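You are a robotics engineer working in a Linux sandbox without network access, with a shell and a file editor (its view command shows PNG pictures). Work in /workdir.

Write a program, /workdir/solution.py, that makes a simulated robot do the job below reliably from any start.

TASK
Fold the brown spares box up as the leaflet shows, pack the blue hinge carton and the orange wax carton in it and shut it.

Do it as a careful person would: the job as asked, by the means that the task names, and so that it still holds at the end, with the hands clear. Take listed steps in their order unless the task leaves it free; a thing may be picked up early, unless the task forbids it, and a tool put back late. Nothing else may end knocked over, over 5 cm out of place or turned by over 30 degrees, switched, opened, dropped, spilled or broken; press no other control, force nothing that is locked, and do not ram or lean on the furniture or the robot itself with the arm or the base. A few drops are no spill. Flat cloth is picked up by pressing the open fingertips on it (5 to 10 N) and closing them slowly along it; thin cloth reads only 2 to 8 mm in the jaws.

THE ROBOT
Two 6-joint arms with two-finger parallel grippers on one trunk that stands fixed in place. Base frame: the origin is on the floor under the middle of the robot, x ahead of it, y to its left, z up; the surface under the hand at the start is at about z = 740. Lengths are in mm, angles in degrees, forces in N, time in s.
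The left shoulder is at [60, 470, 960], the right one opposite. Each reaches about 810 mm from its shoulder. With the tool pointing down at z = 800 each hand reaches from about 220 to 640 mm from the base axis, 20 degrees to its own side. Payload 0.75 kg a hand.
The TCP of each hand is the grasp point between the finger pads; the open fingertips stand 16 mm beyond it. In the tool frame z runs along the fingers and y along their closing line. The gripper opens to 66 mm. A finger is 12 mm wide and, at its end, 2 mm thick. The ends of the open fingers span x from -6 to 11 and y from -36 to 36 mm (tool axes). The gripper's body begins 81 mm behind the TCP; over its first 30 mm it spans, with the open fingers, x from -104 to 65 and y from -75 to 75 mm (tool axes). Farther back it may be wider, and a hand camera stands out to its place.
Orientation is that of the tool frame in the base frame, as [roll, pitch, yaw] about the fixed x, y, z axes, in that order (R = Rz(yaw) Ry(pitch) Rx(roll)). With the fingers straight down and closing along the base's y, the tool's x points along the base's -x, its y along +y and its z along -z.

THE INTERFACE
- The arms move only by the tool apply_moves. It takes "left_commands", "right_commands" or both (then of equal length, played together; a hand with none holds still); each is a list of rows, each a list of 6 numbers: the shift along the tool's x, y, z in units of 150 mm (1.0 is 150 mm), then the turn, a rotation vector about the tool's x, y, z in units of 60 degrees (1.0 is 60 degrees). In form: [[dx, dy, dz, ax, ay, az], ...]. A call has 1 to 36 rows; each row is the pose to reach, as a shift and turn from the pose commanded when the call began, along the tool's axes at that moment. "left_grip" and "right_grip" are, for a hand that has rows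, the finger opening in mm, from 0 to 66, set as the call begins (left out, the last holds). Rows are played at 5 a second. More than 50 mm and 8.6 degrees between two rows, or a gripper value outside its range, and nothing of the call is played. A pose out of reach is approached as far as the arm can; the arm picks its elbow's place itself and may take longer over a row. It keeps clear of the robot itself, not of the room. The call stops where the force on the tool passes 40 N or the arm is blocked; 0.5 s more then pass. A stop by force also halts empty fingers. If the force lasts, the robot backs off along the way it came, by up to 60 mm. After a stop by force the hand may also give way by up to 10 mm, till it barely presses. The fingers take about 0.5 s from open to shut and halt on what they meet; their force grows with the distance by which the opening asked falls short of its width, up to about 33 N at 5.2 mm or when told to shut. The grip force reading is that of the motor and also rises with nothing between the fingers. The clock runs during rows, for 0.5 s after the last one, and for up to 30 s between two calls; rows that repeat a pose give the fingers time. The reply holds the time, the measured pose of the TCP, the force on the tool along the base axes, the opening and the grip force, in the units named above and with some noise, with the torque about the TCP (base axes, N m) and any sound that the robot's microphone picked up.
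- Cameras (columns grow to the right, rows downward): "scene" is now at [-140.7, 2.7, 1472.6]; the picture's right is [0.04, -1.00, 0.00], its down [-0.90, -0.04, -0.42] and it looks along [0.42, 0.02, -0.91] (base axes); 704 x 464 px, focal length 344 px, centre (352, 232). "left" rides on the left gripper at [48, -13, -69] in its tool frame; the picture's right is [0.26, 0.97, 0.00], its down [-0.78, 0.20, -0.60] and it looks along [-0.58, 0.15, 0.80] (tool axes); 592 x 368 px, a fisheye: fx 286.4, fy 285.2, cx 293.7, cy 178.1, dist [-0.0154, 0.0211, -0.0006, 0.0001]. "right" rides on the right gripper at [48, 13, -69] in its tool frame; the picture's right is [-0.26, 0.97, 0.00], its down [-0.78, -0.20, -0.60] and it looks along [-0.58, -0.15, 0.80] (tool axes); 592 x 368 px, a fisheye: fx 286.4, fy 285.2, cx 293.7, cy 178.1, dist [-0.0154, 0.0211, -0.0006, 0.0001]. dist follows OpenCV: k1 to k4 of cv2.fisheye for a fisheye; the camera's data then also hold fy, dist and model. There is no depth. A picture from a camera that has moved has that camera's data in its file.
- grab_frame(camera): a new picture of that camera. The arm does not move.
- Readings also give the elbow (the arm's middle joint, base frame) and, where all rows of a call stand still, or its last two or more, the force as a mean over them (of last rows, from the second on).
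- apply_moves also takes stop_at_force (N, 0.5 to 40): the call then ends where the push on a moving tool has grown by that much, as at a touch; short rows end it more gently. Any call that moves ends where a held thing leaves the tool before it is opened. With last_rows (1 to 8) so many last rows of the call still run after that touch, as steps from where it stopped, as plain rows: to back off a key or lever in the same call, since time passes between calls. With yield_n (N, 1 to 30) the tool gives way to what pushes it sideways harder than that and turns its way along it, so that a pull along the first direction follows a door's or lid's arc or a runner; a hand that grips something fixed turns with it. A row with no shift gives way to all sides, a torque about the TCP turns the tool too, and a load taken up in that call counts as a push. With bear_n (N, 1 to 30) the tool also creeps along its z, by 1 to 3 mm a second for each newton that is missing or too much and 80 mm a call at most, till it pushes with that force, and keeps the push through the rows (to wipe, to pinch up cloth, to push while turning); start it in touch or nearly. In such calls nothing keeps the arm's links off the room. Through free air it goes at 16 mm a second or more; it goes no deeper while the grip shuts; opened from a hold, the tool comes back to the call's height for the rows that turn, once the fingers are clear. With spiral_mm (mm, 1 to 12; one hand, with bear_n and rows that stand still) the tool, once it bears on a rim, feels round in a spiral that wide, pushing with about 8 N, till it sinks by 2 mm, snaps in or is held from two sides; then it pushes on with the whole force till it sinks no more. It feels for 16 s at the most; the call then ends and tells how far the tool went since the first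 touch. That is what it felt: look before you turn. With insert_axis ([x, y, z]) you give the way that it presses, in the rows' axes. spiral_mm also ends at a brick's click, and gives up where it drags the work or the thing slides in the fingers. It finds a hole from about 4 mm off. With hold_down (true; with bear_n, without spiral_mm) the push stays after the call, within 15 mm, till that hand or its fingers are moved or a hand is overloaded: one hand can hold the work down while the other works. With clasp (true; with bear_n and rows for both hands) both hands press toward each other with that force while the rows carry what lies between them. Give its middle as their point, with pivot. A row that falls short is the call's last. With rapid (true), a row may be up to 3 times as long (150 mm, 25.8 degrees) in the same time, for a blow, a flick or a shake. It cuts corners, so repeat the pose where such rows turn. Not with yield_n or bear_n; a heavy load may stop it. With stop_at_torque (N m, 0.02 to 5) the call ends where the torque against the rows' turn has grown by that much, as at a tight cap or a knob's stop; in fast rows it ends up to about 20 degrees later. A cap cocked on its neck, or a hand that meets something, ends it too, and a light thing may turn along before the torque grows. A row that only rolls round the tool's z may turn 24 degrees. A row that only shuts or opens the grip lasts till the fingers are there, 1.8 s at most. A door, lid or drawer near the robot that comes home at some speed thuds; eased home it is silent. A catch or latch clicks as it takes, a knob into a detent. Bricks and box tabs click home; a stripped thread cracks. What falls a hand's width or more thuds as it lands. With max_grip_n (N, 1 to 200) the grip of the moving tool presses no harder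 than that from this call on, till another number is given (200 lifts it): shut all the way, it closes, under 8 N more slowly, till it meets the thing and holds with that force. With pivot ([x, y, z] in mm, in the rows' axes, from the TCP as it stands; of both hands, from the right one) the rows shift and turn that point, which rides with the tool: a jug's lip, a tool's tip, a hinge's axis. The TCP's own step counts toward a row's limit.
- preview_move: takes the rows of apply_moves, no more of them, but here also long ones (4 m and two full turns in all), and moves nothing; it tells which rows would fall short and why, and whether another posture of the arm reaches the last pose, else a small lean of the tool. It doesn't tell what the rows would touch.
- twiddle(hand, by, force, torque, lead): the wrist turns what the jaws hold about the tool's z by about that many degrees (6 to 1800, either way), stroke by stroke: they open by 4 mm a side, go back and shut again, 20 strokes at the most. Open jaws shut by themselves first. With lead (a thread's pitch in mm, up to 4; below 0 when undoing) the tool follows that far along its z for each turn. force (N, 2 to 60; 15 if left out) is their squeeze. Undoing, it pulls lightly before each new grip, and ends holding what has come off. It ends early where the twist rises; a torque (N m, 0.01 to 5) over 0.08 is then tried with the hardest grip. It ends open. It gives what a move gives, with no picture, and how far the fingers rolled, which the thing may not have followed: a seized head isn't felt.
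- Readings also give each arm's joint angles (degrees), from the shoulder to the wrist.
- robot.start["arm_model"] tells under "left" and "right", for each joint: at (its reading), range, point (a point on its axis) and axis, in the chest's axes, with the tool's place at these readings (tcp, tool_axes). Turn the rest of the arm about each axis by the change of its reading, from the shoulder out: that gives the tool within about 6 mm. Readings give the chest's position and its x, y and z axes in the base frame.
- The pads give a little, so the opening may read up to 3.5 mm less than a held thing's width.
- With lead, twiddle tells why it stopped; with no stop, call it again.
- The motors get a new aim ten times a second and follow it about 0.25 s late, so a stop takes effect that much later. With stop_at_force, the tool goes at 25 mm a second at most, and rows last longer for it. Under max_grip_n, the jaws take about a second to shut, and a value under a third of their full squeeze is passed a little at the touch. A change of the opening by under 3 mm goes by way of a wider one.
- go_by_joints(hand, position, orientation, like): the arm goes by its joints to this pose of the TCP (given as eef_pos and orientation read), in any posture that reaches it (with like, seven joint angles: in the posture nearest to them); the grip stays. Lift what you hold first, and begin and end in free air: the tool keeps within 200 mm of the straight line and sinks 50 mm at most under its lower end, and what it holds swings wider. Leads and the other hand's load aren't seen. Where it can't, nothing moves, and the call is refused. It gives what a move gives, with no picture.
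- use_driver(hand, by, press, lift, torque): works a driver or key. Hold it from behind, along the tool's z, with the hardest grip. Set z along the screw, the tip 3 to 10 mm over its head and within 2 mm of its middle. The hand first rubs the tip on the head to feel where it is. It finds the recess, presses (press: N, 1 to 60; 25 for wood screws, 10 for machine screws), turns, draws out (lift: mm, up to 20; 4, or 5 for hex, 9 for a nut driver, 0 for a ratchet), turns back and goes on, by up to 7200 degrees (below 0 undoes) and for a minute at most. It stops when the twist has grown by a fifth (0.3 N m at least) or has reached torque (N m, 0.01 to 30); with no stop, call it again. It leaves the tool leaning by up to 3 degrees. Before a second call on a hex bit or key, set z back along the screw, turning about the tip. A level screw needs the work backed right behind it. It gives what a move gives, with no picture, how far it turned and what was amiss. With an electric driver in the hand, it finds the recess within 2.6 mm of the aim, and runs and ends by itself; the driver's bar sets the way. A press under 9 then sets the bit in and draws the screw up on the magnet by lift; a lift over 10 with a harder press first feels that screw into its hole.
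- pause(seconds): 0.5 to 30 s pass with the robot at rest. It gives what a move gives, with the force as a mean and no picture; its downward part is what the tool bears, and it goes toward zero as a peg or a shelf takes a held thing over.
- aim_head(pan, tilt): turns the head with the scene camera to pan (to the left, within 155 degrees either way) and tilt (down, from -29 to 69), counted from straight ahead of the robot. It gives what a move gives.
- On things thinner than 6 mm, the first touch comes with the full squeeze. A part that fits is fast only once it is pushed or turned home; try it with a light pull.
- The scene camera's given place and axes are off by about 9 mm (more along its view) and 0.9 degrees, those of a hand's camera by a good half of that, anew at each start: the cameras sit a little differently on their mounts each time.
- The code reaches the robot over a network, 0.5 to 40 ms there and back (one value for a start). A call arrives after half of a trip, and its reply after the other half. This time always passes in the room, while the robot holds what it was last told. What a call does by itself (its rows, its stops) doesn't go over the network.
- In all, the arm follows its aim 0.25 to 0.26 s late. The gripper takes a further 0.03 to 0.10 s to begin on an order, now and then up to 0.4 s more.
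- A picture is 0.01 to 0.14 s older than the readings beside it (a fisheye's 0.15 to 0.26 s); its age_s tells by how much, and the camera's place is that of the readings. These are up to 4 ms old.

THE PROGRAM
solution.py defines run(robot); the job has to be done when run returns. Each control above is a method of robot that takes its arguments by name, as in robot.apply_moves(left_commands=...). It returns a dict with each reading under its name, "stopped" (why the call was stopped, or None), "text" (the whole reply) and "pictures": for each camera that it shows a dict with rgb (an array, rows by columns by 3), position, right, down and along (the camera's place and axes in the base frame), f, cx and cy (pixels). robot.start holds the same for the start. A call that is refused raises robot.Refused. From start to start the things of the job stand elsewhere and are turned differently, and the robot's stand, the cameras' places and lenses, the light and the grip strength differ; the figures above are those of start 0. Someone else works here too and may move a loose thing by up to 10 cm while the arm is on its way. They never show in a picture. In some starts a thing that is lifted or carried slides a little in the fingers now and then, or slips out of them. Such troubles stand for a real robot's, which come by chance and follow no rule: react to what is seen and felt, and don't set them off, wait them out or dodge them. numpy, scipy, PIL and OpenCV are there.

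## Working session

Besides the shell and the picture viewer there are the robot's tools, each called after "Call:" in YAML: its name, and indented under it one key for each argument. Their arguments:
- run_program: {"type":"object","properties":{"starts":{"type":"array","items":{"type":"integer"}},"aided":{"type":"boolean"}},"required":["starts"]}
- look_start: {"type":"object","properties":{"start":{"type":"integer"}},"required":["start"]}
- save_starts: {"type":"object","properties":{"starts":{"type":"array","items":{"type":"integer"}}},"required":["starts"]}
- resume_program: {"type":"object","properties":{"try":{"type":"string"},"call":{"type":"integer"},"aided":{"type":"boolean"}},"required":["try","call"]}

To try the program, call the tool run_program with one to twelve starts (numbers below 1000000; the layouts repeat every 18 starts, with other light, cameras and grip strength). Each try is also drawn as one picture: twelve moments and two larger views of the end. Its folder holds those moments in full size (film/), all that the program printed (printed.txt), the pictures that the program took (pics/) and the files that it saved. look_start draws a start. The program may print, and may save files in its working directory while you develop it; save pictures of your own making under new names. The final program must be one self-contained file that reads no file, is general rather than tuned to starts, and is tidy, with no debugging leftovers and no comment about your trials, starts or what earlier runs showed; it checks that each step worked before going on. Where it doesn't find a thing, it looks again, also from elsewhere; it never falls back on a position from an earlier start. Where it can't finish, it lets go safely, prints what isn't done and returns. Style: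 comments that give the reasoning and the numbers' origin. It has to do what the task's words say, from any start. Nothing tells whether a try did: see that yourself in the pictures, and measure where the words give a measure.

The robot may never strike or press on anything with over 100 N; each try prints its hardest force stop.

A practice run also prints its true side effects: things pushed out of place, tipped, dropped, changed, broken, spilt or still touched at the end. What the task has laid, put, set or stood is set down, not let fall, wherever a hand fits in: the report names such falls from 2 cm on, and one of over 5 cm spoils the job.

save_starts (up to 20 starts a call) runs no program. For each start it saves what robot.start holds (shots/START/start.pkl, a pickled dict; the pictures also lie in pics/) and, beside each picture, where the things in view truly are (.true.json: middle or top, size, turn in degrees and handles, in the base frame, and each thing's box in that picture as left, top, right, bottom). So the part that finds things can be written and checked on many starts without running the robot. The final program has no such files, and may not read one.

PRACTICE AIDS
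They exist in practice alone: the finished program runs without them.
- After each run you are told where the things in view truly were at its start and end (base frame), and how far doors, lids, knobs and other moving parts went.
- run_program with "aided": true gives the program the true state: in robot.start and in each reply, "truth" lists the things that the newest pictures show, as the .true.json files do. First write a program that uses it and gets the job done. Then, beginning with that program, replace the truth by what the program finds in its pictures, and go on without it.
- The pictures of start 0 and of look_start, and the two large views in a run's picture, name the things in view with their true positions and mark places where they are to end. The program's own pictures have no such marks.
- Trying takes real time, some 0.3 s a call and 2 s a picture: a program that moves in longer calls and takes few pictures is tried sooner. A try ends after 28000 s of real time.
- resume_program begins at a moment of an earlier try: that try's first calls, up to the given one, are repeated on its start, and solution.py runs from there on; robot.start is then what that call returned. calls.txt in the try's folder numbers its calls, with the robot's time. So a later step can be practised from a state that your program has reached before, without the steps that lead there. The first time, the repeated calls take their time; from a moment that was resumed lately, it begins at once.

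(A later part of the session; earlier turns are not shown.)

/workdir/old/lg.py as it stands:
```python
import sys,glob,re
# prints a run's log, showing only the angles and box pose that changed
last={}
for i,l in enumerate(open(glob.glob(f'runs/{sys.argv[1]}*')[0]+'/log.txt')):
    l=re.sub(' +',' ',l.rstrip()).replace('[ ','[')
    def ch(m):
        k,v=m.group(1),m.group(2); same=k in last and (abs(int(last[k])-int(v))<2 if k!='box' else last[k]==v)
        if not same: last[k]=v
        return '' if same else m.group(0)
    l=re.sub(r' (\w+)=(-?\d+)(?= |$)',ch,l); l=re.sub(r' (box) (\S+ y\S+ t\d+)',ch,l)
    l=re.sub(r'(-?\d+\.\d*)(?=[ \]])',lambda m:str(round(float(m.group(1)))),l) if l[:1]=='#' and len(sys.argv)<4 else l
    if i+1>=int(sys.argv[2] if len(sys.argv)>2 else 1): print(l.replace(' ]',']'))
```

```bash
cd /workdir && sed -n 290,580p src/e_job.py
```

```text
    def ear_axes(self, hand, wall):
        return self.upright(hand, vec(90 * WALL[wall], 105 * SIDE[hand], 0), Y, 15 if wall == 'back' else -8)

    def take_ear(self, hand, wall, *destinations):
        """Crank an ear up, grip it from edge to edge (56 mm) and slide the blank by it."""
        arm, s, k, ear = self.arms[hand], SIDE[hand], WALL[wall], f'{hand} {wall} ear'
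        if self.box.get(ear, 0) < 7:
            self.crank(hand, ear, 88 * k, 105, 63, self.ear_axes(hand, wall))
        # The tips stay just above the neighbouring flat panel, and the raised ear is between them.
        arm.tip, place = TIP, vec(96.7 * k, 136 * s, 5.3)
        axes = self.upright(hand, place, X)
        self.hover(hand, place + 70 * UP, axes, OPEN, {ear: self.box[ear]})
        self.require(ear, 4)
        self.move(hand, to(place + 10 * UP, axes), to(place))
        self.move(hand, grip=44)
        if not 51 < arm.opening < 60:
            raise Trouble(f'the {ear} is not in the jaws')
        self.drag(hand, place + 2 * UP, axes, *destinations)
        return place, axes

    def fetch_blank(self):
        """Where the right hand cannot reach its back ear, the left hand first brings the blank over."""
        self.arms['right'].tip = TIP
        if not self.can_reach('right', vec(97, -120, 5), pointing(0, 90)):
            self.take_ear('left', 'back', vec(*PLACE_FOR_BACK[:2], self.box['yaw']), PLACE_FOR_BACK - (0, 0, 8))
            self.move('left', grip=OPEN)
            self.lift('left', 60)
            self.stand_by('left')
            self.look()

    def start_wall(self, wall):
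        """Bend a long wall by its ear, as far as the hand can tilt; it then stands off the table at about 20 degrees."""
        hand, k = 'right', WALL[wall]
        if self.box.get(wall, 0) > 13:
            return
        self.let_go('left')
        # The blank is drawn in before it is turned, so that its lid does not sweep far back.
        route = [vec(*PLACE_FOR_BACK[:2], self.box['yaw']), PLACE_FOR_BACK] if wall == 'back' else [PLACE_FOR_FRONT]
        place, axes = self.take_ear(hand, wall, *route)
        crease, peak = vec(66.5 * k, place[1], CARD / 2), 56 if wall == 'back' else 50

        def at(angle):
            # The ear is held a little raised, so that the inner tip clears the side wall beside it.
            R = rot(Y, -k * angle)
            return to(crease + R @ (place - crease + (0, 2, 7)), R @ rot(X, -6) @ axes)

        self.press('left', 12, 65, 16)
        self.move(hand, at(0), *map(at, arc(0, peak)), *[at(peak)] * 8, *map(at, arc(peak, 22)))
        self.move(hand, grip=OPEN)
        place, axes = self.where(hand)
        self.move(hand, to(place - 10 * axes[:, 2]), to(place - 80 * axes[:, 2]))
        self.look(hand, unsure={wall: 21, f'{hand} {wall} ear': 12})
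        self.require(wall, 13)

    def fold_front(self):
        """Hook a finger under the front wall and push it over. A crease keeps only about 60 % of
        the angle at which it is held for some seconds, so an upright wall takes 160 degrees."""
        hand, arm, v = 'right', self.arms['right'], -42

        def at(angle, force=1):
            if angle <= 90:             # the wall's edge slides up the slanted finger
                height = np.interp(angle, [22, 55, 90], [6, 38, 49])
                return to(vec(-68 - 62.5 * cos(angle), v, height), push=vec(4, 0, 2 * cos(angle)) * force)
            radius = np.interp(angle, [90, 130], [48, 55])
            return to(on_panel({'front': angle}, 'front', -66.5 - radius, v, -CARD / 2),
                      push=vec(sin(angle), 0, cos(angle)) * 5 * force)

        self.press('left', 12, 65, 14)
        start = self.box['front']
        if start < 35:
            # Left bent, the cranked ear would prop the wall on the side panel past 90 degrees.
            # Pressing it flat takes the wall down with it, which springs back to 10 degrees.
            arm.tip, place, start = TIP, vec(-92, -150, CARD), 10
            self.travel(hand, place + 60 * UP, pointing(90, 75), 0)
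            self.move(hand, to(place + 10 * UP), *[to(place, push=-7 * UP)] * 9)
            self.lift(hand, 60)
        arm.tip, place = vec(2, 33.3, 16), at(start)[0] - X * np.interp(start, [22, 60], [2, 15])
        self.travel(hand, place + 64 * UP, pointing(90, 58), OPEN)
        self.move(hand, to(place))
        for begin, end, step in ((start, 90, 10), (90, 135, 10), (135, 160, 2)):
            self.move(hand, *map(at, arc(begin, end, step)))
        self.call('pause', seconds=15)
        self.move(hand, *[at(angle, 0) for angle in arc(160, 90, 20)], to(vec(-100, v, 40)), to(vec(-100, v - 30, 90)))
        self.move(hand, to(vec(60, -250, 130)))
        self.look(hand, unsure={'front': 90, 'left front ear': -33, 'right front ear': -33})
        self.require('front', 75)

    def fold_back(self):
        """Clamp the lid's right wing and swing back wall and lid over, past the front wall."""
        hand, arm, helper = 'right', self.arms['right'], self.arms['left']

        def at(angle, v=120, force=0):
            # The wing's own fold and a slant of the hand keep the gripper's body off the table.
            wing, slant = np.interp(angle, [22, 150], [20, -16]), np.interp(angle, [22, 90, 150], [22, -10, -20])
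            return to(on_panel({'back': angle, 'right wing': wing}, 'right wing', 208, -v),
                      rot(Y, 90 - angle) @ rot(UP, -wing) @ rot(X, slant) @ pointing(90, 0, 180),
                      force * vec(-2 * sin(angle), 0, -np.interp(angle, [22, 90], [0, 3])))

        def on_wall(angle):
            return on_panel({'back': angle}, 'back', 131, 50, -CARD / 2)

        if distance(place_of(self.box), PLACE_FOR_FRONT) > 15:      # the wing would be out of reach
            self.clamp_front(hand, 62, PLACE_FOR_FRONT)
        self.press('left', 15, 200, 16)
        self.let_go(hand)
        arm.tip, start = TIP, max(self.box['back'], 32)
        if start < 45:
            axes = rot(Y, 85) @ rot(UP, -24) @ rot(X, 22) @ pointing(90, 0, 180)
            self.travel(hand, vec(185, -200, 90), axes, OPEN)
            self.move(hand, to(vec(185, -185, 56)), to(vec(196, -120, 56)))
        else:
            self.travel(hand, *at(start, 200)[:2], OPEN)
        self.move(hand, at(start))
        self.move(hand, grip=0, squeeze=15)
        if arm.opening < 0.8:
            raise Trouble('the wing is not in the jaws')
        for begin, end in ((start, 90), (90, 130), (130, 149)):
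            self.move(hand, *[at(angle, force=1) for angle in arc(begin, end, 10)])
        self.move(hand, to(push=(1, 0, -5)))
        # From here on the lid's crease would give instead, so the left hand presses the wall itself.
        self.let_go('left')
        helper.tip = TIP
        self.travel('left', on_wall(141) + 45 * UP, pointing(-90, 58))
        self.move('left', to(on_wall(141)))
        self.play({'left': self.path('left', [to(on_wall(146), push=-12 * UP), to(on_wall(160), push=-18 * UP)], 1.2),
                   hand: self.path(hand, [to(*at(152)[:2], -3 * UP)], 1)})
        self.call('pause', seconds=15)
        self.move('left', to(on_wall(146)), to(on_wall(138)), to(on_wall(141) + 60 * UP))
        self.press('left', 15, 200, 12)
        self.move(hand, *[at(angle, force=(angle - 94) / 65) for angle in arc(152, 94)])
        self.move(hand, to(), to(), to(), at(94, 200), grip=OPEN)
        self.let_go('left')
        self.stand_by(hand)
        self.look(hand, unsure={'back': 87, 'lid': 0, 'right wing': 0, 'left back ear': -33, 'right back ear': -33})
        self.require('back', 80)

    # ------------------------------------------------------------------------- ears and side walls

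    def fold_ears(self, hand):
        """Sweep both ears of one side round their upright creases with shut fingers."""
        arm, s = self.arms[hand], SIDE[hand]
        ears = {wall: f'{hand} {wall} ear' for wall in ('back', 'front')}
        # Azimuth, dip and roll at the start and the end of the sweep; they keep the hand clear of
        # the lid, of the table and of the other hand.
        postures = {'back': vec((105, 40, 30), (62, 40, 90)), 'front': vec((70, 68, 10), (95, 38, 25))}

        def at(wall, angle, gap=3, force=0):
            folds, (first, last) = {wall: 91, ears[wall]: angle}, postures[wall] * (-s, 1, -s)
            u = WALL[wall] * (66.5 + np.interp(angle, [-10, 60], [19, 28]))
            return to(on_panel(folds, ears[wall], u, 153 * s, -CARD / 2 - gap),
                      pointing(*first + (last - first) * max(angle, 0) / 146),
                      panel_poses(folds)[ears[wall]][1][:, 2] * force)

        self.clamp_front(OTHER[hand], 62, PLACE_FOR_SIDES)
        self.look(hand, unsure={ear: self.box.get(ear, 0) for ear in ears.values()}, closely=True)
        for wall, ear in ears.items():
            # Folding a wall over bends its ears outward, by up to 45 degrees.
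            arm.tip, start = TIP, min(self.box[ear], -42)
            place, axes, _ = at(wall, start, 20)
            self.travel(hand, place + (0, 25 * s * (wall == 'back'), 55), axes, 0)
            self.move(hand, to(place))
            for begin, end in ((start, 80), (80, 146)):
                self.move(hand, *[at(wall, angle, force=1.3) for angle in arc(begin, end, 10)])
            self.call('pause', seconds=2)
            self.move(hand, *[at(wall, angle) for angle in arc(146, 65, 25)], to(at(wall, 65)[0] + (0, 20 * s, 50)))
        self.look(hand, unsure=dict.fromkeys(ears.values(), 80), closely=True)
        for ear in ears.values():
            self.require(ear, 62)

    def side_posture(self, hand, dip):
        """Axes for the side walls: the jaws close across the wall, tilted out by 90 - dip."""
        return rot(X, SIDE[hand] * (dip - 90)) @ pointing(0, 83, 180)

    def on_side(self, hand, outer, rolled, force, radius, gap=2):
        """Waypoint behind the inner wall, radius mm from its crease, with the outer wall at one angle and
        the double crease above it rolled by another; the lower crease of the two takes most of that."""
        top, name = np.interp(rolled, [10, 20, 45, 115], [0, 4, 22, 90]), f'{hand} inner'
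        folds = {f'{hand} outer': outer, f'{hand} top': top, name: rolled - top}
        return to(on_panel(folds, name, -6, SIDE[hand] * (178.1 + radius), -gap), self.side_posture(hand, 76),
                  panel_poses(folds)[name][1][:, 2] * force)

    def raise_side(self, hand):
        """Hook the outer finger under a side wall, stand it up and break the lower of its two top creases."""
        arm, s = self.arms[hand], SIDE[hand]
        outer, top, inner = (f'{hand} {part}' for part in ('outer', 'top', 'inner'))
        at, axes, inward = partial(self.on_side, hand), self.side_posture(hand, 76), -s * Y
        self.clamp_front(OTHER[hand], 62, PLACE_FOR_SIDES)
        if sum(self.box.get(name, 0) for name in (outer, top, inner)) < 7:
            self.crank(hand, inner, -8, 178.1, 61.6, pointing(0, 82, 180))
        arm.tip = vec(2, -33 * s, 16)
        self.travel(hand, vec(-6, 254 * s, 40), axes, OPEN)
        self.move(hand, to(vec(-6, 250 * s, 15)), to(vec(-6, 247 * s, 2.5)), to(vec(-6, 233 * s, 2.5), push=inward))
        # The edge rides 10 mm up the finger at first; then the tip works its way down the wall's back.
        self.move(hand, *[to(at(angle, 19, 0, 61.6)[0] + 10 * axes[:, 2], push=3 * inward + 1.5 * UP)
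                          for angle in arc(0, 24)], step=12)
        self.move(hand, *[at(angle, 20, 1.5, np.interp(angle, [24, 45, 70], [52, 46, 40])) for angle in arc(24, 70)],
                  at(75, 18, 1, 14), at(89, 22, 2, 14))
        # Pushed close to the double crease, its lower half gives first, which the tabs need to reach their slots.
        self.move(hand, *[to(at(90, angle, 0, 13 + angle / 22)[0], push=3.5 * inward - 2 * sin(angle) * UP)
                          for angle in arc(22, 110)])
        self.move(hand, at(90, 70, 0, 18), at(70, 60, 0, 18), at(48, 55, 0, 20, 6), to(vec(-6, 160 * s, 115)))
        self.box[top], self.clicks = 35, 0
        self.look(hand, unsure={outer: 48, inner: 14})
        self.require(outer, 35)

    def lock_side(self, hand):
        """Roll the inner wall over the ears, squeeze the double wall and slide down it till the tabs click."""
        arm, s, opening = self.arms[hand], SIDE[hand], 28
        outer, top, inner = (f'{hand} {part}' for part in ('outer', 'top', 'inner'))
        at = partial(self.on_side, hand)
        self.clamp_front(OTHER[hand], 62, PLACE_FOR_SIDES)
        # The back of the inner finger brings the wall up again and then wipes the inner wall down.
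        arm.tip = vec(2, s * (opening / 2 + 1), 16)
        self.travel(hand, vec(-6, 160 * s, 115), self.side_posture(hand, 76), opening)
        self.move(hand, at(48, 55, 0, 18, 6))
        self.move(hand, *[at(angle, rolled, angle / 30, 17) for angle, rolled in ((65, 70), (80, 85), (90, 105))], step=10)
        arm.tip = vec(2, -s * opening / 2, 16)
        self.move(hand, *[to(vec(-6, 109.5 * s, height), self.side_posture(hand, dip), (0, -3 * s, -3))
                          for height, dip in ((46, 78), (37, 86), (30, 90), (14, 90))], step=6)
        arm.tip = TIP
        for _ in range(5):
            # Rising while the jaws shut eases the tabs over the floor. Opened to the double wall's
            # thickness, the jaws then slide down it and take the tabs home.
            self.move(hand, to(vec(-6, 105 * s, 24)), grip=0, step=3)
            self.move(hand, grip=9.5)
            self.move(hand, to(vec(-6, 105.5 * s, 10), push=-6 * UP), step=3)
            if self.clicks >= 2:
                break
        self.move(hand, grip=30)
        self.lift(hand, 80)
        self.stand_by(hand)
        self.box.update({outer: 90, top: 82, inner: 98, f'{hand} front ear': 90, f'{hand} back ear': 90})
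        if not self.clicks:
            raise Trouble('the tabs have not clicked home')
        self.look(hand, unsure={outer: 90})
        self.require(outer, 78)
        self.box[outer] = 90

    # ------------------------------------------------------------------------- the cartons

    def locate(self, name, views, base=TABLE):
        """The carton's place from the first of these views in which its outline fits, or None."""
        fits = [find_carton(view, name, self.box, base) for view in views]
        return next((place for good in (0.88, 0.75) for place, fit in fits if fit > good), None)

    def find(self, name):
        """Look for a carton with the scene camera, then with its hand's camera from several places."""
        hand = CARTONS[name][0]
        place = self.locate(name, self.views('scene'))
        for x, y in ((330, 330), (480, 380), (350, 150)):
            if place:
                break
            self.arms[hand].tip = TIP
            pose = vec(x, y * SIDE[hand], TABLE + 250), pointing(0, 85)
            self.travel(hand, *relative(box_frame(self.box), pose), OPEN)
            place = self.locate(name, self.views(hand, 'scene'))
        if not place:
            raise Trouble(f'the {name} is not to be seen')
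        return place

    def carton_grasp(self, hand, carton, lean, roll):
        """A pose that grips a carton across its width: at its middle, or as near to that as can be reached."""
        middle, R = self.carton_pose(carton)
        choices = product((0, 12, -12, 24, -24), (0, 14, -14, 28, -28))
        for tilt, along in sorted(choices, key=lambda choice: np.hypot(*choice)):
            place = middle + along * R[:, 0] + 5 * UP
            axes = self.upright(hand, place, R[:, 1], lean + tilt) @ rot(UP, roll)
            if self.can_reach(hand, place, axes):
                return place, axes
        raise Trouble('the carton cannot be reached')

    def carton_pose(self, carton, height=0):
        """A carton's frame, at the middle of its underside, in the box frame."""
        middle, R = relative(box_frame(self.box), box_frame(carton))
        return middle + height * UP, R

    def pick(self, name, carton, lean=0, roll=0):
        """Grip a carton and raise it just off its ground; tells how it then sits in the jaws."""
        hand = CARTONS[name][0]
        arm = self.arms[hand]
        arm.tip = TIP
        for _ in range(4):
            place, axes = self.carton_grasp(hand, carton, lean, roll)
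            self.travel(hand, place + 90 * UP, axes, OPEN)
            aimed_at, carton = carton, self.locate(name, self.views(hand)) or self.find(name)
            if np.linalg.norm(place_of(carton)[:2] - place_of(aimed_at)[:2]) < 20:
                break
        place, axes = self.carton_grasp(hand, carton, lean, roll)
        self.travel(hand, place + 70 * UP, axes)
        self.move(hand, to(place))
```

```bash
cd /workdir && cat src/d_motion.py src/z_run.py src/b_box.py
```

```text
# ----------------------------------------------------------------------------- moving the arms

TIP = vec(2, 0, 16)                 # middle between the fingertips, in the tool frame
OPEN, FULL = 66, 200                # widest opening; the max_grip_n that lifts the limit
# The joints are soft. From their readings against their commands: stiffness in N m per degree,
# sag in degrees per N m of the arm's weight, and the lag by friction in degrees.
STIFFNESS = vec(1.3, 4.2, 4, 0.95, 1, 0.25)
SAG = vec(0, 0.132, 0.118, 0.75, 0.4, 0)
LAG, LAG_PER_LOAD = vec(0.16, 0, 0.4, 0.2, 0.22, 0.15), vec(0, 0.1, 0, 0, 0, 0)
# Likely size of an arm's reading errors: joint zeros, place of the arm, seat of its camera.
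ERROR_SPREAD = vec(2, 0.7, 0.7, 4, 2, 2, 3, 3, 1, 4, 4, 5, 0.4, 0.4, 0.4)


def to(place=None, axes=None, push=(0, 0, 0)):
    """A waypoint in the box frame: fingertip place, tool axes (None keeps either) and force in N."""
    return place, axes, vec(*push)


def pointing(azimuth, dip, roll=0):
    """Tool axes for fingers that point along azimuth and dip below level; at roll 0 the camera is below."""
    return rot(UP, azimuth) @ rot(Y, dip) @ TOOL_AXES @ rot(UP, roll)


class Arm:
    """One arm: where it truly is, and what to command so that it gets where it should."""

    def __init__(self, hand, start):
        self.hand, self.tip, self.errors = hand, TIP, np.zeros(15)
        self.holding = None         # how it holds the box down
        self.load = None            # the carton in its jaws, and the fingertips' pose in that carton's frame
        self.read(start)
        self.mount = relative(self.stated, stated_pose(start['pictures'][hand]))
        self.settle()

    @property
    def pins_blank(self):
        return bool(self.holding) and self.holding[0] == 'press'

    def read(self, reply):
        self.stated = (vec(*reply[self.hand + '_eef_pos']),
                       Rotation.from_euler('xyz', reply[self.hand + '_orientation'], degrees=True).as_matrix())
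        self.opening = reply[self.hand + '_grip_width']
        # Pose and joint angles are rounded separately, so their mean is finer than either.
        self.q = np.delete(vec(*reply[self.hand + '_joint angles']), 2)
        if self.q[2] > 20:
            self.q += np.clip(joints_for(self.hand, self.stated, self.q) - self.q, -0.15, 0.15) / 2

    def settle(self):
        """Take the present pose as the goal, without any push."""
        self.command, self.aimed, self.goal = self.stated, self.q, self.true_pose(self.q)
        self.push, self.heading = np.zeros(3), np.zeros(6)

    def true_pose(self, q, errors=None):
        errors = self.errors if errors is None else errors
        p, R = tool_pose(self.hand, q + errors[:6])
        return p + errors[6:9], R

    def camera_pose(self, q, errors):
        return nudged(compose(self.true_pose(q, errors), self.mount), errors[9:])

    def readings_for(self, pose, near=None):
        return joints_for(self.hand, (pose[0] - self.errors[6:9], pose[1]), near) - self.errors[:6]

    def aim(self, pose, push):
        """The pose to command so that, despite sag and friction, the tool gets there and pushes so."""
        q = self.readings_for(pose, self.aimed)
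        self.heading = np.clip(self.heading + (q - self.aimed) / 0.12, -1, 1)
        self.aimed, self.goal, self.push = q, pose, push
        (p, R), axes, points = chain(self.hand, q)
        weight = weight_torques(self.hand, q)
        torques = np.cross(axes, (p + R @ self.tip - points) / 1000) @ push
        lead = self.heading * (LAG + LAG_PER_LOAD * np.abs(weight)) - SAG * weight + torques / STIFFNESS
        return tool_pose(self.hand, q + lead)


class Rig:
    """Both arms and the cameras, worked in the frame of the box."""

    def __init__(self, robot):
        self.robot = robot
        self.arms = {hand: Arm(hand, robot.start) for hand in SIDE}
        self.box = {'x': 0, 'y': 0, 'yaw': 0}
        self.scene_error = np.zeros(6)
        self.clicks = 0
        for hand, arm in self.arms.items():
            self.by_joints(hand, arm.aim(arm.goal, arm.push), arm.q)

    def call(self, control, **arguments):
        reply = getattr(self.robot, control)(**arguments)
        for arm in self.arms.values():
            arm.read(reply)
        self.clicks += str(reply.get('heard')).count('click')
        return reply

    def by_joints(self, hand, command, like):
        self.arms[hand].command = command
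        return self.call('go_by_joints', hand=hand, position=command[0].tolist(), like=np.insert(like, 2, 0).tolist(),
                         orientation=Rotation.from_matrix(command[1]).as_euler('xyz', degrees=True).tolist())

    def in_base(self, hand, place, axes):
        return compose(box_frame(self.box), (place - axes @ self.arms[hand].tip, axes))

    def where(self, hand, measured=False):
        """The fingertip's goal, or its measured pose, in the box frame."""
        arm = self.arms[hand]
        p, R = relative(box_frame(self.box), arm.true_pose(arm.q) if measured else arm.goal)
        return p + R @ arm.tip, R

    def path(self, hand, ways, step=30):
        """Straight lines through the waypoints, as base-frame poses and pushes for one row each."""
        yaw = rot(UP, self.box['yaw'])
        pose, push, path = self.where(hand), self.arms[hand].push, []
        for place, axes, new_push in ways:
            new_pose = pose[0] if place is None else place, pose[1] if axes is None else axes
            for t in np.linspace(0, 1, steps_needed(pose, new_pose, step, min(step / 1.5, 6.5)) + 1)[1:]:
                path.append((self.in_base(hand, *between(pose, new_pose, t)), push + (yaw @ new_push - push) * t))
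            pose, push = new_pose, yaw @ new_push
        return path

    def play(self, paths, patience=4, **options):
        """Run one path for each given hand, all in step."""
        last, rows = {hand: self.arms[hand].command for hand in paths}, []
        for i in range(max(map(len, paths.values()))):
            new = {hand: self.arms[hand].aim(*path[min(i, len(path) - 1)]) for hand, path in paths.items()}
            count = max(steps_needed(last[hand], new[hand], 49, 8.4) for hand in paths)    # the limits of a row
            rows += [(i, {hand: between(last[hand], new[hand], t) for hand in paths})
                     for t in np.linspace(0, 1, count + 1)[1:]]
            last = new
        for first in range(0, len(rows), 30):
            batch, commands = rows[first:first + 30], {}
            for hand in paths:
                changes = [relative(self.arms[hand].command, row[hand]) for _, row in batch]
                commands[hand + '_commands'] = [np.r_[p / 150, turn_vector(R) / 60].tolist() for p, R in changes]
                self.arms[hand].command = batch[-1][1][hand]
            reply = self.call('apply_moves', **commands, **options)
            stopped = reply['stopped'] or next((key for key in reply if 'out of reach' in key), None)
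            if stopped:
                i = batch[int(stopped.split()[3]) - 1 if 'in row' in stopped else -1][0]
                rest = {hand: path[min(i, len(path) - 1):] for hand, path in paths.items()}
                return self.go_on(rest, stopped, patience, options)

    def go_on(self, paths, stopped, patience, options):
        """Play the rest after a harmless stop: card that folds away from the jaws counts as a lost
        load, and an intended push can pass the force limit, as the joints' friction adds to its reading."""
        aims = {hand: paths.get(hand, [(arm.goal, arm.push)]) for hand, arm in self.arms.items()}
        overloaded = [hand for hand in SIDE if 'force' in stopped and hand in stopped and aims[hand][0][1].any()]
        if not patience or not (overloaded or 'held thing' in stopped) or any(self.arms[hand].load for hand in paths):
            raise Trouble(stopped)
        for hand in overloaded:
            aims[hand] = [(pose, 0.7 * push) for pose, push in aims[hand]]
        # Any stop makes both arms give up their commands, so they get them anew, the holding one first.
        for hand in sorted(SIDE, key=lambda hand: hand in paths):
            arm = self.arms[hand]
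            if hand in paths:
                arm.aimed = arm.q
            self.by_joints(hand, arm.aim(*aims[hand][0]), arm.q)
        self.play({hand: aims[hand] for hand in paths}, patience - 1, **options)

    def move(self, hand, *ways, grip=None, squeeze=FULL, step=30):
        """Move the fingertip through waypoints, step mm a row; the jaws go to grip as it starts."""
        options = {} if grip is None else {hand + '_grip': float(grip), 'max_grip_n': squeeze}
        self.play({hand: self.path(hand, ways or [to()], step)}, **options)

    def lift(self, hand, height):
        self.move(hand, to(self.where(hand)[0] + height * UP))

    def travel(self, hand, place, axes, grip=None):
        """Go through free air by the joints, which keeps the wrist within its ranges."""
        arm, pose = self.arms[hand], self.in_base(hand, place, axes)
        start, end = arm.aimed, arm.readings_for(pose)
        if start[4] * end[4] < 0 or min(abs(start[4]), abs(end[4])) < 15:
            # Rows cannot lead the wrist through its straight posture.
            arm.aimed = end - np.sign(end - start)
            stopped = self.by_joints(hand, arm.aim(pose, np.zeros(3)), end)['stopped']
            if stopped:
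                raise Trouble(stopped)
            start = end
        count = int(np.abs((end - start) * vec(2, 2, 1.5, 1, 1, 0.8)).max() / 6) + 1
        path = [(arm.true_pose(q), np.zeros(3)) for q in np.linspace(start, end, count + 1)[1:]]
        self.play({hand: path}, **({} if grip is None else {hand + '_grip': float(grip)}))
        if np.linalg.norm(arm.true_pose(arm.q)[0] - pose[0]) > 3.5:
            # Rows count from a command that cannot be read; a miss in free air means it has drifted.
            self.by_joints(hand, arm.command, end)

    def can_reach(self, hand, place, axes):
        """Whether a pose is within reach and the joints' ranges, and clear of chest plate and leaflet."""
        pose = self.in_base(hand, place, axes)
        if not 150 < np.linalg.norm(pose[0] - HAND * pose[1][:, 2] - shoulder(hand)) < 588:
            return False
        q = self.arms[hand].readings_for(pose)
        # Corners of the finger rail, the camera and the bracket opposite it. The chest plate ends at
        # x = 176 and z = 850; the leaflet leans back from about x = 650.
        corners = [(x, k * y, z) for x, y, z in ((-30, 76, -80), (30, 76, -80), (68, 28, -66), (-118, 21, -99))
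                   for k in (1, -1)]
        x, _, z = (pose[0] + np.array(corners) @ pose[1].T).T
        return (q[1] < 67 and q[4] < 122 and max(abs(q[3]), abs(q[5])) < 170
                and not ((x < 182) & (z < 850) | (x > 630 + 0.3 * (z - TABLE))).any())

    def view(self, camera):
        picture = self.robot.grab_frame(camera=camera)['pictures'][camera]
        spheres = np.vstack([arm_spheres(hand, arm.q + arm.errors[:6], arm.opening) + vec(*arm.errors[6:9], 0)
                             for hand, arm in self.arms.items()])
        if camera == 'scene':
            return View(picture, nudged(stated_pose(picture), self.scene_error), spheres)
        arm = self.arms[camera]
        return View(picture, arm.camera_pose(arm.q, arm.errors), spheres)

    def views(self, *cameras):
        # Pictures are up to 0.26 s old, so the arms first get time to come to rest.
        self.call('pause', seconds=0.5)
        return [self.view(camera) for camera in cameras]


def run(robot):
    job = Job(robot)
    steps = job.steps()
    for i, step in enumerate(steps):
        if not job.attempt(*step):
            print('Not done:', '; '.join(what for what, *_ in steps[i:]))
            return
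    print('The box is folded up, packed and shut.')
# ----------------------------------------------------------------------------- the box
# Box frame: origin on the table under the middle of the box floor, u (= x) toward the lid,
# v (= y) to the left. A panel is its parent and its outline on the flat blank, as measured in
# the hand cameras' pictures; the line from the last corner to the first is its crease.
# A box state is a dict of x, y, yaw and each panel's fold angle (0 flat, 90 as in the shut box).

CARD = 3.0                          # thickness of the board


def mirrored(half):
    return half + [(u, -v) for u, v in half[::-1]]


def blank_panels():
    panels = {'floor': (None, mirrored([(-66.5, 108.3), (66.5, 108.3)])),
              'front': ('floor', mirrored([(-66.5, 105), (-129, 105)])),
              'back': ('floor', mirrored([(66.5, 105), (129.4, 105)])),
              'lid': ('back', mirrored([(129.4, 97.2), (259.3, 97.2)])),
              'flap': ('lid', mirrored([(259.3, 93.7), (292, 93.7), (309, 87), (316.5, 70)]))}
    ear = [(69.3, 105), (70, 164), (74, 168), (111, 168), (124, 143), (127, 105)]
    wing = [(130.5, 97.2), (135, 111), (148, 126.5), (168, 142), (190, 151.7), (234, 151.7), (252, 97.2)]
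    for side, s in SIDE.items():
        for name, parent, outline in (
                ('front ear', 'front', [(-1.6 - u, v) for u, v in ear]),
                ('back ear', 'back', ear),
                ('outer', 'floor', [(-68, 108.3), (-68, 171.3), (66.5, 171.3), (66.5, 108.3)]),
                ('top', f'{side} outer', [(-64.7, 171.3), (-64.7, 178.1), (63, 178.1), (63, 171.3)]),
                ('inner', f'{side} top', [(-64.7, 178.1), (-61.7, 239.7), (60, 239.7), (63, 178.1)]),
                ('wing', 'lid', wing)):
            panels[f'{side} {name}'] = parent, [(u, v * s) for u, v in outline]
    return {name: (parent, np.array([(u, v, CARD / 2) for u, v in outline]))
            for name, (parent, outline) in panels.items()}


PANELS = blank_panels()
NAMES = list(PANELS)


def outward_normals(outline):
    """Normals in the card's plane; number i belongs to the edge from corner i - 1 to corner i."""
    normals = unit(np.cross(outline - np.roll(outline, 1, 0), UP))
    return normals * np.sign(((outline - outline.mean(0)) * normals).sum(1))[:, None]


NORMALS = {name: outward_normals(outline) for name, (_, outline) in PANELS.items()}
FOLD_AXES = {name: np.cross(UP, normals[0]) for name, normals in NORMALS.items()}


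def box_frame(box):
    return vec(box['x'], box['y'], TABLE), rot(UP, box['yaw'])


def panel_poses(folds, floor=(np.zeros(3), np.eye(3))):
    """For each panel the pose that takes a point of the flat blank to its folded place."""
    poses = {'floor': floor}
    for name in NAMES[1:]:
        parent, outline = PANELS[name]
        R = turn(FOLD_AXES[name] * folds.get(name, 0))
        poses[name] = compose(poses[parent], (outline[0] - R @ outline[0], R))
    return poses


def on_panel(folds, name, u, v, inward=0):
    """Box-frame place of the blank's point (u, v), inward mm off the middle of the board."""
    p, R = panel_poses(folds)[name]
    return p + R @ vec(u, v, CARD / 2 + inward)


def depth_in(name, points):
    """How far points of the flat blank lie inside a panel's (convex) outline."""
    return ((PANELS[name][1] * NORMALS[name]).sum(1) - points @ NORMALS[name].T).min(-1)


CUT, CREASE, GAP = range(3)


def blank_marks():
    """Points about 10 mm apart on all that shows as a line: panel, place, normal, sort, and whether
    a slit, slot, tab or second crease right beside it blurs it while it lies flat."""
    marks = []
    for number, (name, (parent, outline)) in enumerate(PANELS.items()):
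        for i, normal in enumerate(NORMALS[name]):
            count = int(np.linalg.norm(outline[i] - outline[i - 1]) / 10)
            for point in np.linspace(outline[i - 1], outline[i], count + 2)[1:-1]:
                joined, slit = (any(depth_in(other, point + gap * normal) > 0 for other in NAMES) for gap in (1, 8))
                by_tab = 14 < abs(point[0]) < 54
                if i == 0 and parent:
                    marks.append((number, point, normal, CREASE, by_tab or abs(point[1]) > 170))
                elif not joined:
                    marks.append((number, point, normal, CUT, by_tab or slit))
                    if 'ear' in name and abs(point[0]) < 73:        # the slit beside the outer wall
                        marks.append((number, point + 1.5 * normal, normal, GAP, False))
    # The four slots for the inner walls' tabs.
    marks += [(0, vec(k * u, s * 101.9, CARD / 2), Y, GAP, False)
              for u in (26, 31, 37, 42) for k in (1, -1) for s in (1, -1)]
    return [np.array(column) for column in zip(*marks)]


MARK_PANEL, MARK_PLACE, MARK_NORMAL, MARK_SORT, MARK_BLURRED = blank_marks()
MARK_TANGENT = np.cross(UP, MARK_NORMAL)


class Shape:
    """A box state laid out in the base frame."""

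    def __init__(self, box):
        poses = panel_poses(box, box_frame(box)).values()
        self.shifts, self.turns = (np.array(part) for part in zip(*poses))
        self.folds = np.array([box.get(name, 0) for name in NAMES])

    def directions(self, marks, local):
        return np.einsum('nij,nj->ni', self.turns[MARK_PANEL[marks]], local)

    def points(self, marks, local):
        return self.directions(marks, local) + self.shifts[MARK_PANEL[marks]]

    def hides(self, eye, points):
        """Whether a panel lies between the eye and each point; where panels meet, the doubt is for the point."""
        hidden = np.zeros(len(points), bool)
        for name, shift, R in zip(NAMES, self.shifts, self.turns):
            local = (points - shift) @ R
            ray = (eye - shift) @ R - local
            t = (CARD / 2 - local[:, 2]) / (ray[:, 2] + 1e-9)
            margin = np.where(t * np.linalg.norm(ray, axis=1) > 7, -2, 4)
            hidden |= ((0 < t) & (t < 1) & (np.abs(local[:, 2] - CARD / 2) > 0.55 * CARD)
                       & (depth_in(name, local + t[:, None] * ray) > margin))
        return hidden
```

```bash
cd /workdir && cat src/a_geom.py mk.py inj.py harness.py lg.py
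```

```text
from contextlib import suppress
from functools import partial
from itertools import product

import cv2
import numpy as np
from scipy.ndimage import map_coordinates
from scipy.optimize import least_squares, minimize
from scipy.spatial.transform import Rotation

# ----------------------------------------------------------------------------- geometry

TABLE = 740.0                       # height of the work surface, from the task sheet
SIDE = {'left': 1, 'right': -1}
OTHER = {'left': 'right', 'right': 'left'}


def vec(*numbers):
    return np.array(numbers, float)


X, Y, UP = np.eye(3)


def sin(degrees):
    return np.sin(np.radians(degrees))


def cos(degrees):
    return np.cos(np.radians(degrees))


def unit(v):
    return v / (np.linalg.norm(v, axis=-1, keepdims=True) + 1e-12)


def turn(rotation_vector):
    """Rotation matrix of a rotation vector in degrees."""
    return cv2.Rodrigues(np.radians(rotation_vector))[0]


def turn_vector(R):
    return Rotation.from_matrix(R).as_rotvec(degrees=True)


def rot(axis, degrees):
    return turn(unit(axis) * degrees)


def compose(a, b):
    """Poses are (position, rotation matrix); this is pose b, given in frame a."""
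    return a[0] + a[1] @ b[0], a[1] @ b[1]


def relative(a, b):
    """Pose b as seen from frame a."""
    return a[1].T @ (b[0] - a[0]), a[1].T @ b[1]


def nudged(pose, change):
    """The pose shifted and turned by six numbers along its own axes."""
    return compose(pose, (change[:3], turn(change[3:6])))


def between(a, b, t):
    return a[0] + (b[0] - a[0]) * t, a[1] @ turn(turn_vector(a[1].T @ b[1]) * t)


def steps_needed(a, b, mm, degrees):
    shift, R = relative(a, b)
    return int(max(np.linalg.norm(shift) / mm, np.linalg.norm(turn_vector(R)) / degrees) - 1e-6) + 1


def arc(start, end, step=12):
    """Angles from just after start up to end, at most step apart."""
    return np.linspace(start, end, int(abs(end - start) / step) + 2)[1:]


class Trouble(Exception):
    """A step did not work out."""


# ----------------------------------------------------------------------------- arm kinematics
# Link lengths are those of robot.start['arm_model']. The robot lists seven joint angles, of
# which the third never moves; the six others are used here.

TOOL_AXES = np.array([[0, 0, 1.], [0, 1, 0], [-1, 0, 0]])     # tool axes with a straight wrist
UPPER_ARM, FOREARM, HAND = vec(60, 0, 300), 300., 199.8


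def shoulder(hand):
    return vec(60, 470 * SIDE[hand], 960)


def chain(hand, q):
    """The tool's pose, and the axis of each joint with a point on it."""
    s = SIDE[hand]
    base = rot(UP, -s * q[0])
    upper = base @ rot(Y, q[1])
    fore = upper @ rot(Y, q[2] - 90)
    rolled = fore @ rot(X, -s * q[3])
    bent = rolled @ rot(Y, q[4])
    elbow = shoulder(hand) + upper @ UPPER_ARM
    wrist = elbow + fore[:, 0] * FOREARM
    pose = wrist + bent[:, 0] * HAND, bent @ rot(X, -s * q[5]) @ TOOL_AXES
    axes = [-s * UP, base[:, 1], base[:, 1], -s * fore[:, 0], rolled[:, 1], -s * bent[:, 0]]
    return pose, np.array(axes), np.array([shoulder(hand)] * 2 + [elbow] + [wrist] * 3)


def tool_pose(hand, q):
    return chain(hand, q)[0]


def joints_for(hand, pose, near=None):
    """Elbow-up joint angles; of the two wrist postures the one nearest to near, if given."""
    s = SIDE[hand]
    wrist = pose[0] - HAND * pose[1][:, 2] - shoulder(hand)
    d, a, b = np.linalg.norm(wrist), np.linalg.norm(UPPER_ARM), FOREARM
    if d >= a + b:
        raise Trouble(f'the {hand} hand cannot reach {pose[0].round()}')
    yaw, rise = np.degrees([np.arctan2(wrist[1], wrist[0]), np.arcsin(wrist[2] / d)])
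    upper = rise + np.degrees(np.arccos((a * a + d * d - b * b) / (2 * a * d)))
    fore = rise - np.degrees(np.arccos((b * b + d * d - a * a) / (2 * b * d)))
    lean = 90 - upper - np.degrees(np.arctan2(UPPER_ARM[0], UPPER_ARM[2]))
    M = (rot(UP, yaw) @ rot(Y, -fore)).T @ pose[1] @ TOOL_AXES.T
    roll, bend, spin = np.degrees([np.arctan2(M[1, 0], -M[2, 0]), np.arccos(np.clip(M[0, 0], -1, 1)),
                                   np.arctan2(M[0, 1], M[0, 2])])
    q = vec(-s * yaw, lean, 90 - fore - lean, -s * roll, bend, -s * spin)
    flipped = (q * vec(1, 1, 1, 1, -1, 1) + vec(180, 180, 180, 0, 180, 0)) % 360 - 180
    return q if near is None or np.abs(q - near).sum() < np.abs(flipped - near).sum() else flipped


def weight_torques(hand, q):
    """Torque of the arm's weight on each joint in N m, with rough masses for its three links."""
    pose, axes, points = chain(hand, q)
    links = [(0.8, points[1] + 0.7 * (points[2] - points[1]), 2),
             (0.85, points[2] + 0.6 * (points[3] - points[2]), 3),
             (0.9, points[3] + 0.45 * (pose[0] - points[3]), 5)]
    levers = sum(kg * (middle - points) * (np.arange(6) < carried_by)[:, None] for kg, middle, carried_by in links)
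    return 0.00981 * (levers[:, 0] * axes[:, 1] - levers[:, 1] * axes[:, 0])


def arm_spheres(hand, q, opening):
    """Spheres (x, y, z, radius) that cover the arm, to tell what it hides in a picture."""
    (p, R), _, points = chain(hand, q)
    fingers = [(2, k * (opening / 2 + 0.27 * d), 16 - d, 9 + 0.32 * d) for k in (1, -1) for d in (0, 12, 26, 42, 60, 80)]
    body = [(0, -50, -96, 42), (0, 0, -96, 42), (0, 50, -96, 42), (50, -13 * SIDE[hand], -85, 30),
            (-88, 0, -125, 47), (0, 0, -150, 50), (0, 0, -200, 50)]
    spheres = [(*(p + R @ part[:3]), part[3]) for part in fingers + body]
    for a, b in ((points[1], points[2]), (points[2], points[3])):
        spheres += [(*middle, 45) for middle in np.linspace(a, b, 7)]
    return np.array(spheres)


# usage: mk.py [final | LAST [run step]]
import sys,glob,pickle,re
src=''.join(open(f).read() for f in sorted(glob.glob('/workdir/src/[a-y]_*.py')))
if sys.argv[1:2]==['final']: src+=open('/workdir/src/z_run.py').read()
else:
    st=None
    if len(sys.argv)>3:
        st=pickle.load(open(glob.glob(f'/workdir/runs/{sys.argv[2]}*')[0]+'/saved.pkl','rb'))[int(sys.argv[3])]; print('resume at call',pickle.loads(st)[1])
    src+=f'STATE={st!r}\nLAST={sys.argv[1] if len(sys.argv)>1 else 99}\n'+open('/workdir/harness.py').read()
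    import os
    if os.environ.get('TRIES'): src=src.replace('for again in range(5)','for again in range(%s)'%os.environ['TRIES'])
    if os.environ.get('INJ'):
        for key in os.environ['INJ'].split(','):
            a,b=eval(open('/workdir/inj.py').read())[key]; assert src.count(a)==1,(src.count(a),a); src=src.replace(a,b)
        src+='''
_N={}
def once(k,n=1):
    _N[k]=_N.get(k,0)+1
    if _N[k]<=n: log('INJECT',k)
    return _N[k]<=n
'''
open('/workdir/solution.py','w').write(src); compile(src,'s','exec')
{
'flapout':("        self.move(hand, *map(swung, arc(start, 71, 5)), step=2.5)\n",
"""        if once('flapout'):
            self.move(hand, *map(swung, arc(start, 72, 5)), step=2.5); self.call('pause',seconds=15);  self.move(hand, *map(swung, arc(72, 50, 5)), step=2.5); raise Trouble('injected')
        self.move(hand, *map(swung, arc(start, 71, 5)), step=2.5)
"""),
}# ---- development harness (not part of the final program)
import pickle, sys, builtins, traceback, time
np.set_printoptions(precision=1, suppress=True, linewidth=200)
_f=open('log.txt','w')
def log(*a): builtins.print(*a,file=_f,flush=True)
def print(*a): builtins.print(*a); log('PRINT',*a)
TN={'front wall':'front','back wall':'back','tuck flap':'flap','lid':'lid'}
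for _s in SIDE: TN.update({f'{_s} front ear':f'{_s} front ear',f'{_s} back ear':f'{_s} back ear',f'{_s} outer wall':f'{_s} outer',f'{_s} wall top':f'{_s} top',f'{_s} inner wall':f'{_s} inner',f'{_s} lid wing':f'{_s} wing'})
def ab(k): return k if ' ' not in k else ''.join(w[0] for w in k.split())
def truebox(T):
    b={}; A=[];B=[]; N=[]
    for t in T or []:
        if t['name']=='brown spares box': b.update(x=t['centre'][0],y=t['centre'][1],yaw=t['yaw']+90,tilt=t['tilt']); A.append((0,0)); B.append(t['centre'][:2]); N.append(t['n']); nb=t['n']
        elif 'now' in t and t['name'].startswith('brown'):
            n=TN[t['name'][17:]]; b[n]=t['now']; a={'front':(-66.5,0),'back':(66.5,0),'left outer':(0,108.3),'right outer':(0,-108.3)}.get(n)
            if a: A.append(a); B.append(t['pivot'][:2]); N.append(t['n'])
    if 'x' in b:
        k=np.array(N)==max(N); A=np.array(A)[k];B=np.array(B)[k]; a=(A-A.mean(0))@[1,1j]; c=(B-B.mean(0))@[1,1j]; y=np.degrees(np.angle((c*a.conj()).sum()))
        if len(A)>1: b['yaw']=float(np.clip(y,b['yaw']-.5,b['yaw']+.5)) if nb==max(N) else y
        b['x'],b['y']=B.mean(0)-rot(UP,b['yaw'])[:2,:2]@A.mean(0)
    return b
class Spy:
    def __init__(s,r): s.r=r; s.n=0; s.start=r.start; s.Refused=r.Refused; s.last=r.start; s.T={}
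    def __getattr__(s,k):
        def f(**a):
            o=getattr(s.r,k)(**a); s.n+=1
            if 'left_ft_force' in o: s.last=o
            s.T.update({t['name']:{**t,'n':s.n} for t in o.get('truth',[])})
            if o.get('stopped'): log('STOP',s.n,o['stopped'][:90])
            for key in o:
                if key=='heard' or 'reach' in key: log('NOTE',s.n,key,o[key])
            return o
        return f
def I(v): return '['+' '.join(str(int(round(x))) for x in v)+']'
class Dev(Job):
    shown={}; looks=[]; taken=[]
    def play(s,paths,*a,**k):
        if a: return Job.play(s,paths,*a,**k)
        try: Job.play(s,paths,**k)
        finally:
            f=sys._getframe(1)
            tr=f.f_code.co_name=='travel'
            while f.f_code.co_name in ('move','lift','travel'): f=f.f_back
            b=truebox(s.robot.T.values()); ch={k:v for k,v in b.items() if abs(v-s.shown.get(k,0))>=(1.5 if k!='yaw' else .7)}; s.shown.update(ch)
            log(f"#{s.robot.n}{'~' if tr else ' '}{f.f_code.co_name}:{f.f_lineno-f.f_code.co_firstlineno}",*[f"{h[0].upper()}{I(s.where(h,True)[0])} e{s.where(h,True)[0]-s.where(h)[0]} F{I(rot(UP,-s.box['yaw'])@s.robot.last[h+'_ft_force'])} w{s.arms[h].opening:.1f}/{s.robot.last[h+'_finger_force']:.0f}" for h in paths],'|',*[f'{ab(k)}={v:.0f}' for k,v in ch.items()])
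    def byj(s,*a): log('BYJ',s.robot.n,a[0],sys._getframe(1).f_code.co_name); return Job.by_joints(s,*a)
    def view(s,c):
        v=Job.view(s,c); s.taken.append(dict(n=s.robot.n,cam=c,picture=v.picture,pose=v.pose,middles=v.middles,radii=v.radii,q=s.arms[c].q if c in SIDE else None,truth=list(s.robot.T.values()),box=dict(s.box))); return v
    def look(s,*h,**k):
        i=len(s.taken); before=dict(s.box)
        try: return Job.look(s,*h,**k)
        finally:
            b=truebox(s.robot.T.values()); s.looks.append(dict(n=s.robot.n,views=(i,len(s.taken)),before=before,unsure=k.get('unsure') or {},after=dict(s.box),truth=b))
            log(f'LOOK{len(s.looks)-1} #{s.robot.n}',place_of(s.box),'err',place_of(s.box)-place_of(b) if 'x' in b else '',*[f"{ab(n)}={s.box.get(n,0):.0f}/{b.get(n,999):.0f}" for n in NAMES[1:] if n in (k.get('unsure') or {}) or abs(s.box.get(n,0)-b.get(n,s.box.get(n,0)))>5])
    def locate(s,name,views,*a):
        o=Job.locate(s,name,views,*a); t=s.robot.T.get(name); log('CARTON',name[:4],len(s.taken)-1,o and place_of(o),t and (t['centre'],t['yaw'],t['tilt']),['%.2f'%find_carton(v,name,s.box,*a)[1] for v in views]); return o
    def seat(s,*a): o=Job.seat(s,*a); log('SEAT',o); return o
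    def calibrate(s,*a):
        Job.calibrate(s,*a); b=truebox(s.robot.T.values()); log('CAL',place_of(s.box),place_of(b) if 'x' in b else '',s.scene_error)
        for h in SIDE: log('   ',s.arms[h].errors)
def run(robot):
    r=Spy(robot)
    if STATE:
        Dev.by_joints=lambda *a:0; P=dict(position=[0,0,0],right=[1,0,0],down=[0,1,0],along=[0,0,1]); r.start={'t':0,**r.start,'pictures':dict(left=P,right=P)}; r.last=r.start
        for h in SIDE:
            for k,v in (('_eef_pos',[300,0,900]),('_orientation',[180,0,180]),('_grip_width',0),('_joint angles',[0]*7)): r.start.setdefault(h+k,v)
    job=Dev(r); Dev.by_joints=Dev.byj; steps=job.steps(); saved={}; first=0
    if STATE:
        first,r.n,A,J=pickle.loads(STATE); vars(job).update(J)
        for h in A: vars(job.arms[h]).update(A[h])
    try:
        for i,(what,step,folds) in enumerate(steps):
            if i<first: continue
            saved[i]=pickle.dumps((i,r.n,{h:vars(a) for h,a in job.arms.items()},{k:v for k,v in vars(job).items() if k not in ('robot','arms')}))
            log(f'STEP {i} {what} after call {r.n} t={r.last["t"]:.0f}')
            if i>=LAST: break
            if not job.attempt(what,step,folds): print('gave up',what); break
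        else: print('DONE')
    except Exception: builtins.print(traceback.format_exc()[-400:])
    pickle.dump(saved,open('saved.pkl','wb'))
    for t in job.taken: t['picture']={**t['picture'],'rgb':cv2.imencode('.png',t['picture']['rgb'])[1]}
    pickle.dump((job.taken,job.looks),open('pics.pkl','wb'))
import sys,glob,re
# lg.py RUN [steps a:b] [v]   brief: steps, looks, notes; v: all moves but travel; vv: all
a,b=map(int,sys.argv[2].split(':')) if len(sys.argv)>2 and ':' in sys.argv[2] else (0,99); v=sys.argv[-1].count('v'); st=0
for l in open(sorted(glob.glob(f'runs/{sys.argv[1]}*'))[0]+'/log.txt'):
    l=re.sub(' +',' ',l.rstrip(' |\n')).replace('[ ','[').replace(' ]',']')
    if l.startswith('STEP'): st=int(l.split()[1])
    if not a<=st<b: continue
    if l[0]=='#':
        if v==0 or (v==1 and '~' in l and '|' not in l): continue
        l=re.sub(r'(-?\d+\.\d*)(?=[ \]].*F\[)',lambda m:str(round(float(m.group(1)))),l)
        if v==1: l=re.sub(r' F\[.*?\]','',l); l=re.sub(r'^#\d+ ?','',l)
    print(l)
```

```bash
cd /workdir && python3 lg.py 072 19:20 v | cut -c1-200 | head -90; ls runs | tail -20
```

```text
STEP 19 shut the lid after call 459 t=850
~stand_by:7 L[-26 288 188] e[0 0 -2] w66.0/0 | x=378 y=6 front=91 ri=98 rt=82 ro=90 back=88 lfe=90 li=99 lt=80 rw=87 lo=90 lw=88
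let_go:6 R[-65 -30 30] e[0 1 -2] w1.9/34
let_go:7 R[-103 -60 98] e[-2 1 -1] w30.0/0 | flap=55
LOOK0 #468 [376.8 1.3 0.6] err [-0.8 -4.5 0.2] lid=1/-0 flap=53/55
~tuck_flap:18 R[55 -105 255] e[0 0 0] w43.9/0 | rbe=90
tuck_flap:19 R[54 -13 227] e[-2 2 1] w43.9/0
tuck_flap:21 R[-18 -15 148] e[1 0 -2] w44.4/1 | x=375 back=91 lid=24 flap=120
LOOK1 #475 [374.4 1.5 -0.6] err [-0.2 -3.5 -0.5] lid=24/25 flap=122/120
INJECT flapout
tuck_flap:37 R[-16 -14 91] e[1 0 -1] w44.9/3 | x=368 y=4 yaw=-1 rw=89 lid=70 flap=130
STOP 479 stopped in row 4 (right hand): the held thing left the tool; the commanded pose is now the
BYJ 479 left go_on
BYJ 480 right go_on
tuck_flap:37 R[-1 -15 117] e[0 -2 -4] w47.0/1 | x=382 yaw=2 lid=54 flap=111
PRINT Trying to shut the lid: injected
BYJ 483 left back_off
back_off:14 L[-29 288 190] e[0 0 0] w66.0/0 | x=391 y=6 yaw=3 lid=58 flap=102
back_off:15 L[-29 288 191] e[0 0 0] w66.0/0 | flap=99
BYJ 487 right back_off
back_off:14 R[-21 -12 110] e[0 1 1] w60.0/0 | x=393 lid=56 flap=90
back_off:15 R[2 -160 235] e[2 0 0] w60.0/0 | lid=44 flap=77
LOOK2 #495 [393.3 0.9 2.9] err [0.2 -5. -0.3] lid=43/44 flap=78/77
LOOK3 #501 [393.1 0.6 2.9] err [-0. -5.3 -0.3] lid=43/44 flap=77/77
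press:10 L[-36 104 67] e[0 -1 1] w0.0/26 | lw=90
~tuck_flap:18 R[-62 -104 179] e[0 1 -1] w43.9/0 | li=96 lt=83
tuck_flap:19 R[-62 -14 149] e[1 1 -1] w43.9/0
tuck_flap:21 R[-26 -14 142] e[-7 1 -9] w44.4/1 | lid=36 lw=88 flap=118
let_go:9 L[-29 129 139] e[0 0 2] w0.0/25 | x=408 yaw=6 lid=39 flap=102
LOOK4 #511 [408.3 3.1 5.9] err [-0.5 -2.7 -0.2] lid=39/39 flap=102/102
tuck_flap:38 R[-22 -20 93] e[0 -1 -2] w44.4/1 | x=414 yaw=7 lid=73 flap=92
tuck_flap:41 R[-24 -20 86] e[0 -1 -2] w44.2/0 | lid=78 flap=83
tuck_flap:44 R[-23 -20 86] e[2 -1 -2] w50.4/0 | flap=76
tuck_flap:44 R[-22 -21 86] e[2 -1 -1] w58.6/0
LOOK5 #518 [416.6 2.2 6.9] err [2.6 -4.1 -0.] lid=75/77 flap=76/76
PRINT Trying to shut the lid: the flap fold stands at only 76 degrees
BYJ 519 left back_off
back_off:14 L[-33 295 190] e[0 0 0] w66.0/0
back_off:15 L[-33 295 190] e[0 0 0] w66.0/0
BYJ 523 right back_off
back_off:14 R[-59 -16 86] e[0 0 1] w65.5/0
back_off:15 R[0 -161 236] e[0 -1 1] w65.5/0 | x=410 y=3 yaw=6 lid=48
LOOK6 #531 [410.1 -2.6 5.4] err [-0.1 -5.3 -0.6] lid=47/48 flap=78/76
LOOK7 #537 [409.9 -2.3 5.6] err [-0.4 -5. -0.5] lid=47/48 flap=78/76
press:10 L[-34 105 67] e[2 0 1] w0.0/24 | lw=90
tuck_flap:19 R[-70 -14 141] e[-1 1 2] w44.4/0
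tuck_flap:21 R[-24 -15 141] e[-6 0 -9] w45.1/1 | lid=37 lw=88 flap=120
let_go:9 L[-30 131 135] e[-1 1 -2] w0.0/24 | x=427 y=4 yaw=11 lid=41 flap=99
~stand_by:7 L[-31 297 191] e[0 1 1] w65.8/0 | x=435 y=6 yaw=12 lid=44 flap=88
LOOK8 #547 [434.5 1.9 11.9] err [-0.1 -4.1 -0.1] lid=43/44 flap=104/88
tuck_flap:38 R[-26 -21 94] e[1 -2 -2] w43.9/1 | lid=73 flap=86
tuck_flap:41 R[-30 -21 84] e[-1 -2 -5] w43.9/1 | lid=79 flap=78
tuck_flap:44 R[-28 -21 86] e[2 -2 -2] w49.9/1 | lid=77 flap=76
tuck_flap:44 R[-27 -21 86] e[2 -2 -2] w58.3/1 | x=436
LOOK9 #554 [438.6 2.7 12.3] err [2.1 -3.6 -0.3] lid=76/77 flap=75/76
PRINT Trying to shut the lid: the flap fold stands at only 75 degrees
BYJ 555 left back_off
back_off:14 L[-26 302 191] e[0 0 0] w65.8/0
back_off:15 L[-26 302 191] e[0 0 0] w65.8/0
BYJ 559 right back_off
back_off:14 R[-60 -18 87] e[0 0 0] w66.0/0 | yaw=13
back_off:15 R[1 -161 234] e[1 -1 -1] w66.0/0 | yaw=12 lid=48
PRINT gave up shut the lid
061_start4
061_start7
062_start4
063_start12
063_start16
063_start6
063_start8
064_start8
065_start10
065_start11
065_start3
065_start5
065_start9
066_start3
067_start3
068_start3
069_start3
070_start3
071_start3
072_start3
```

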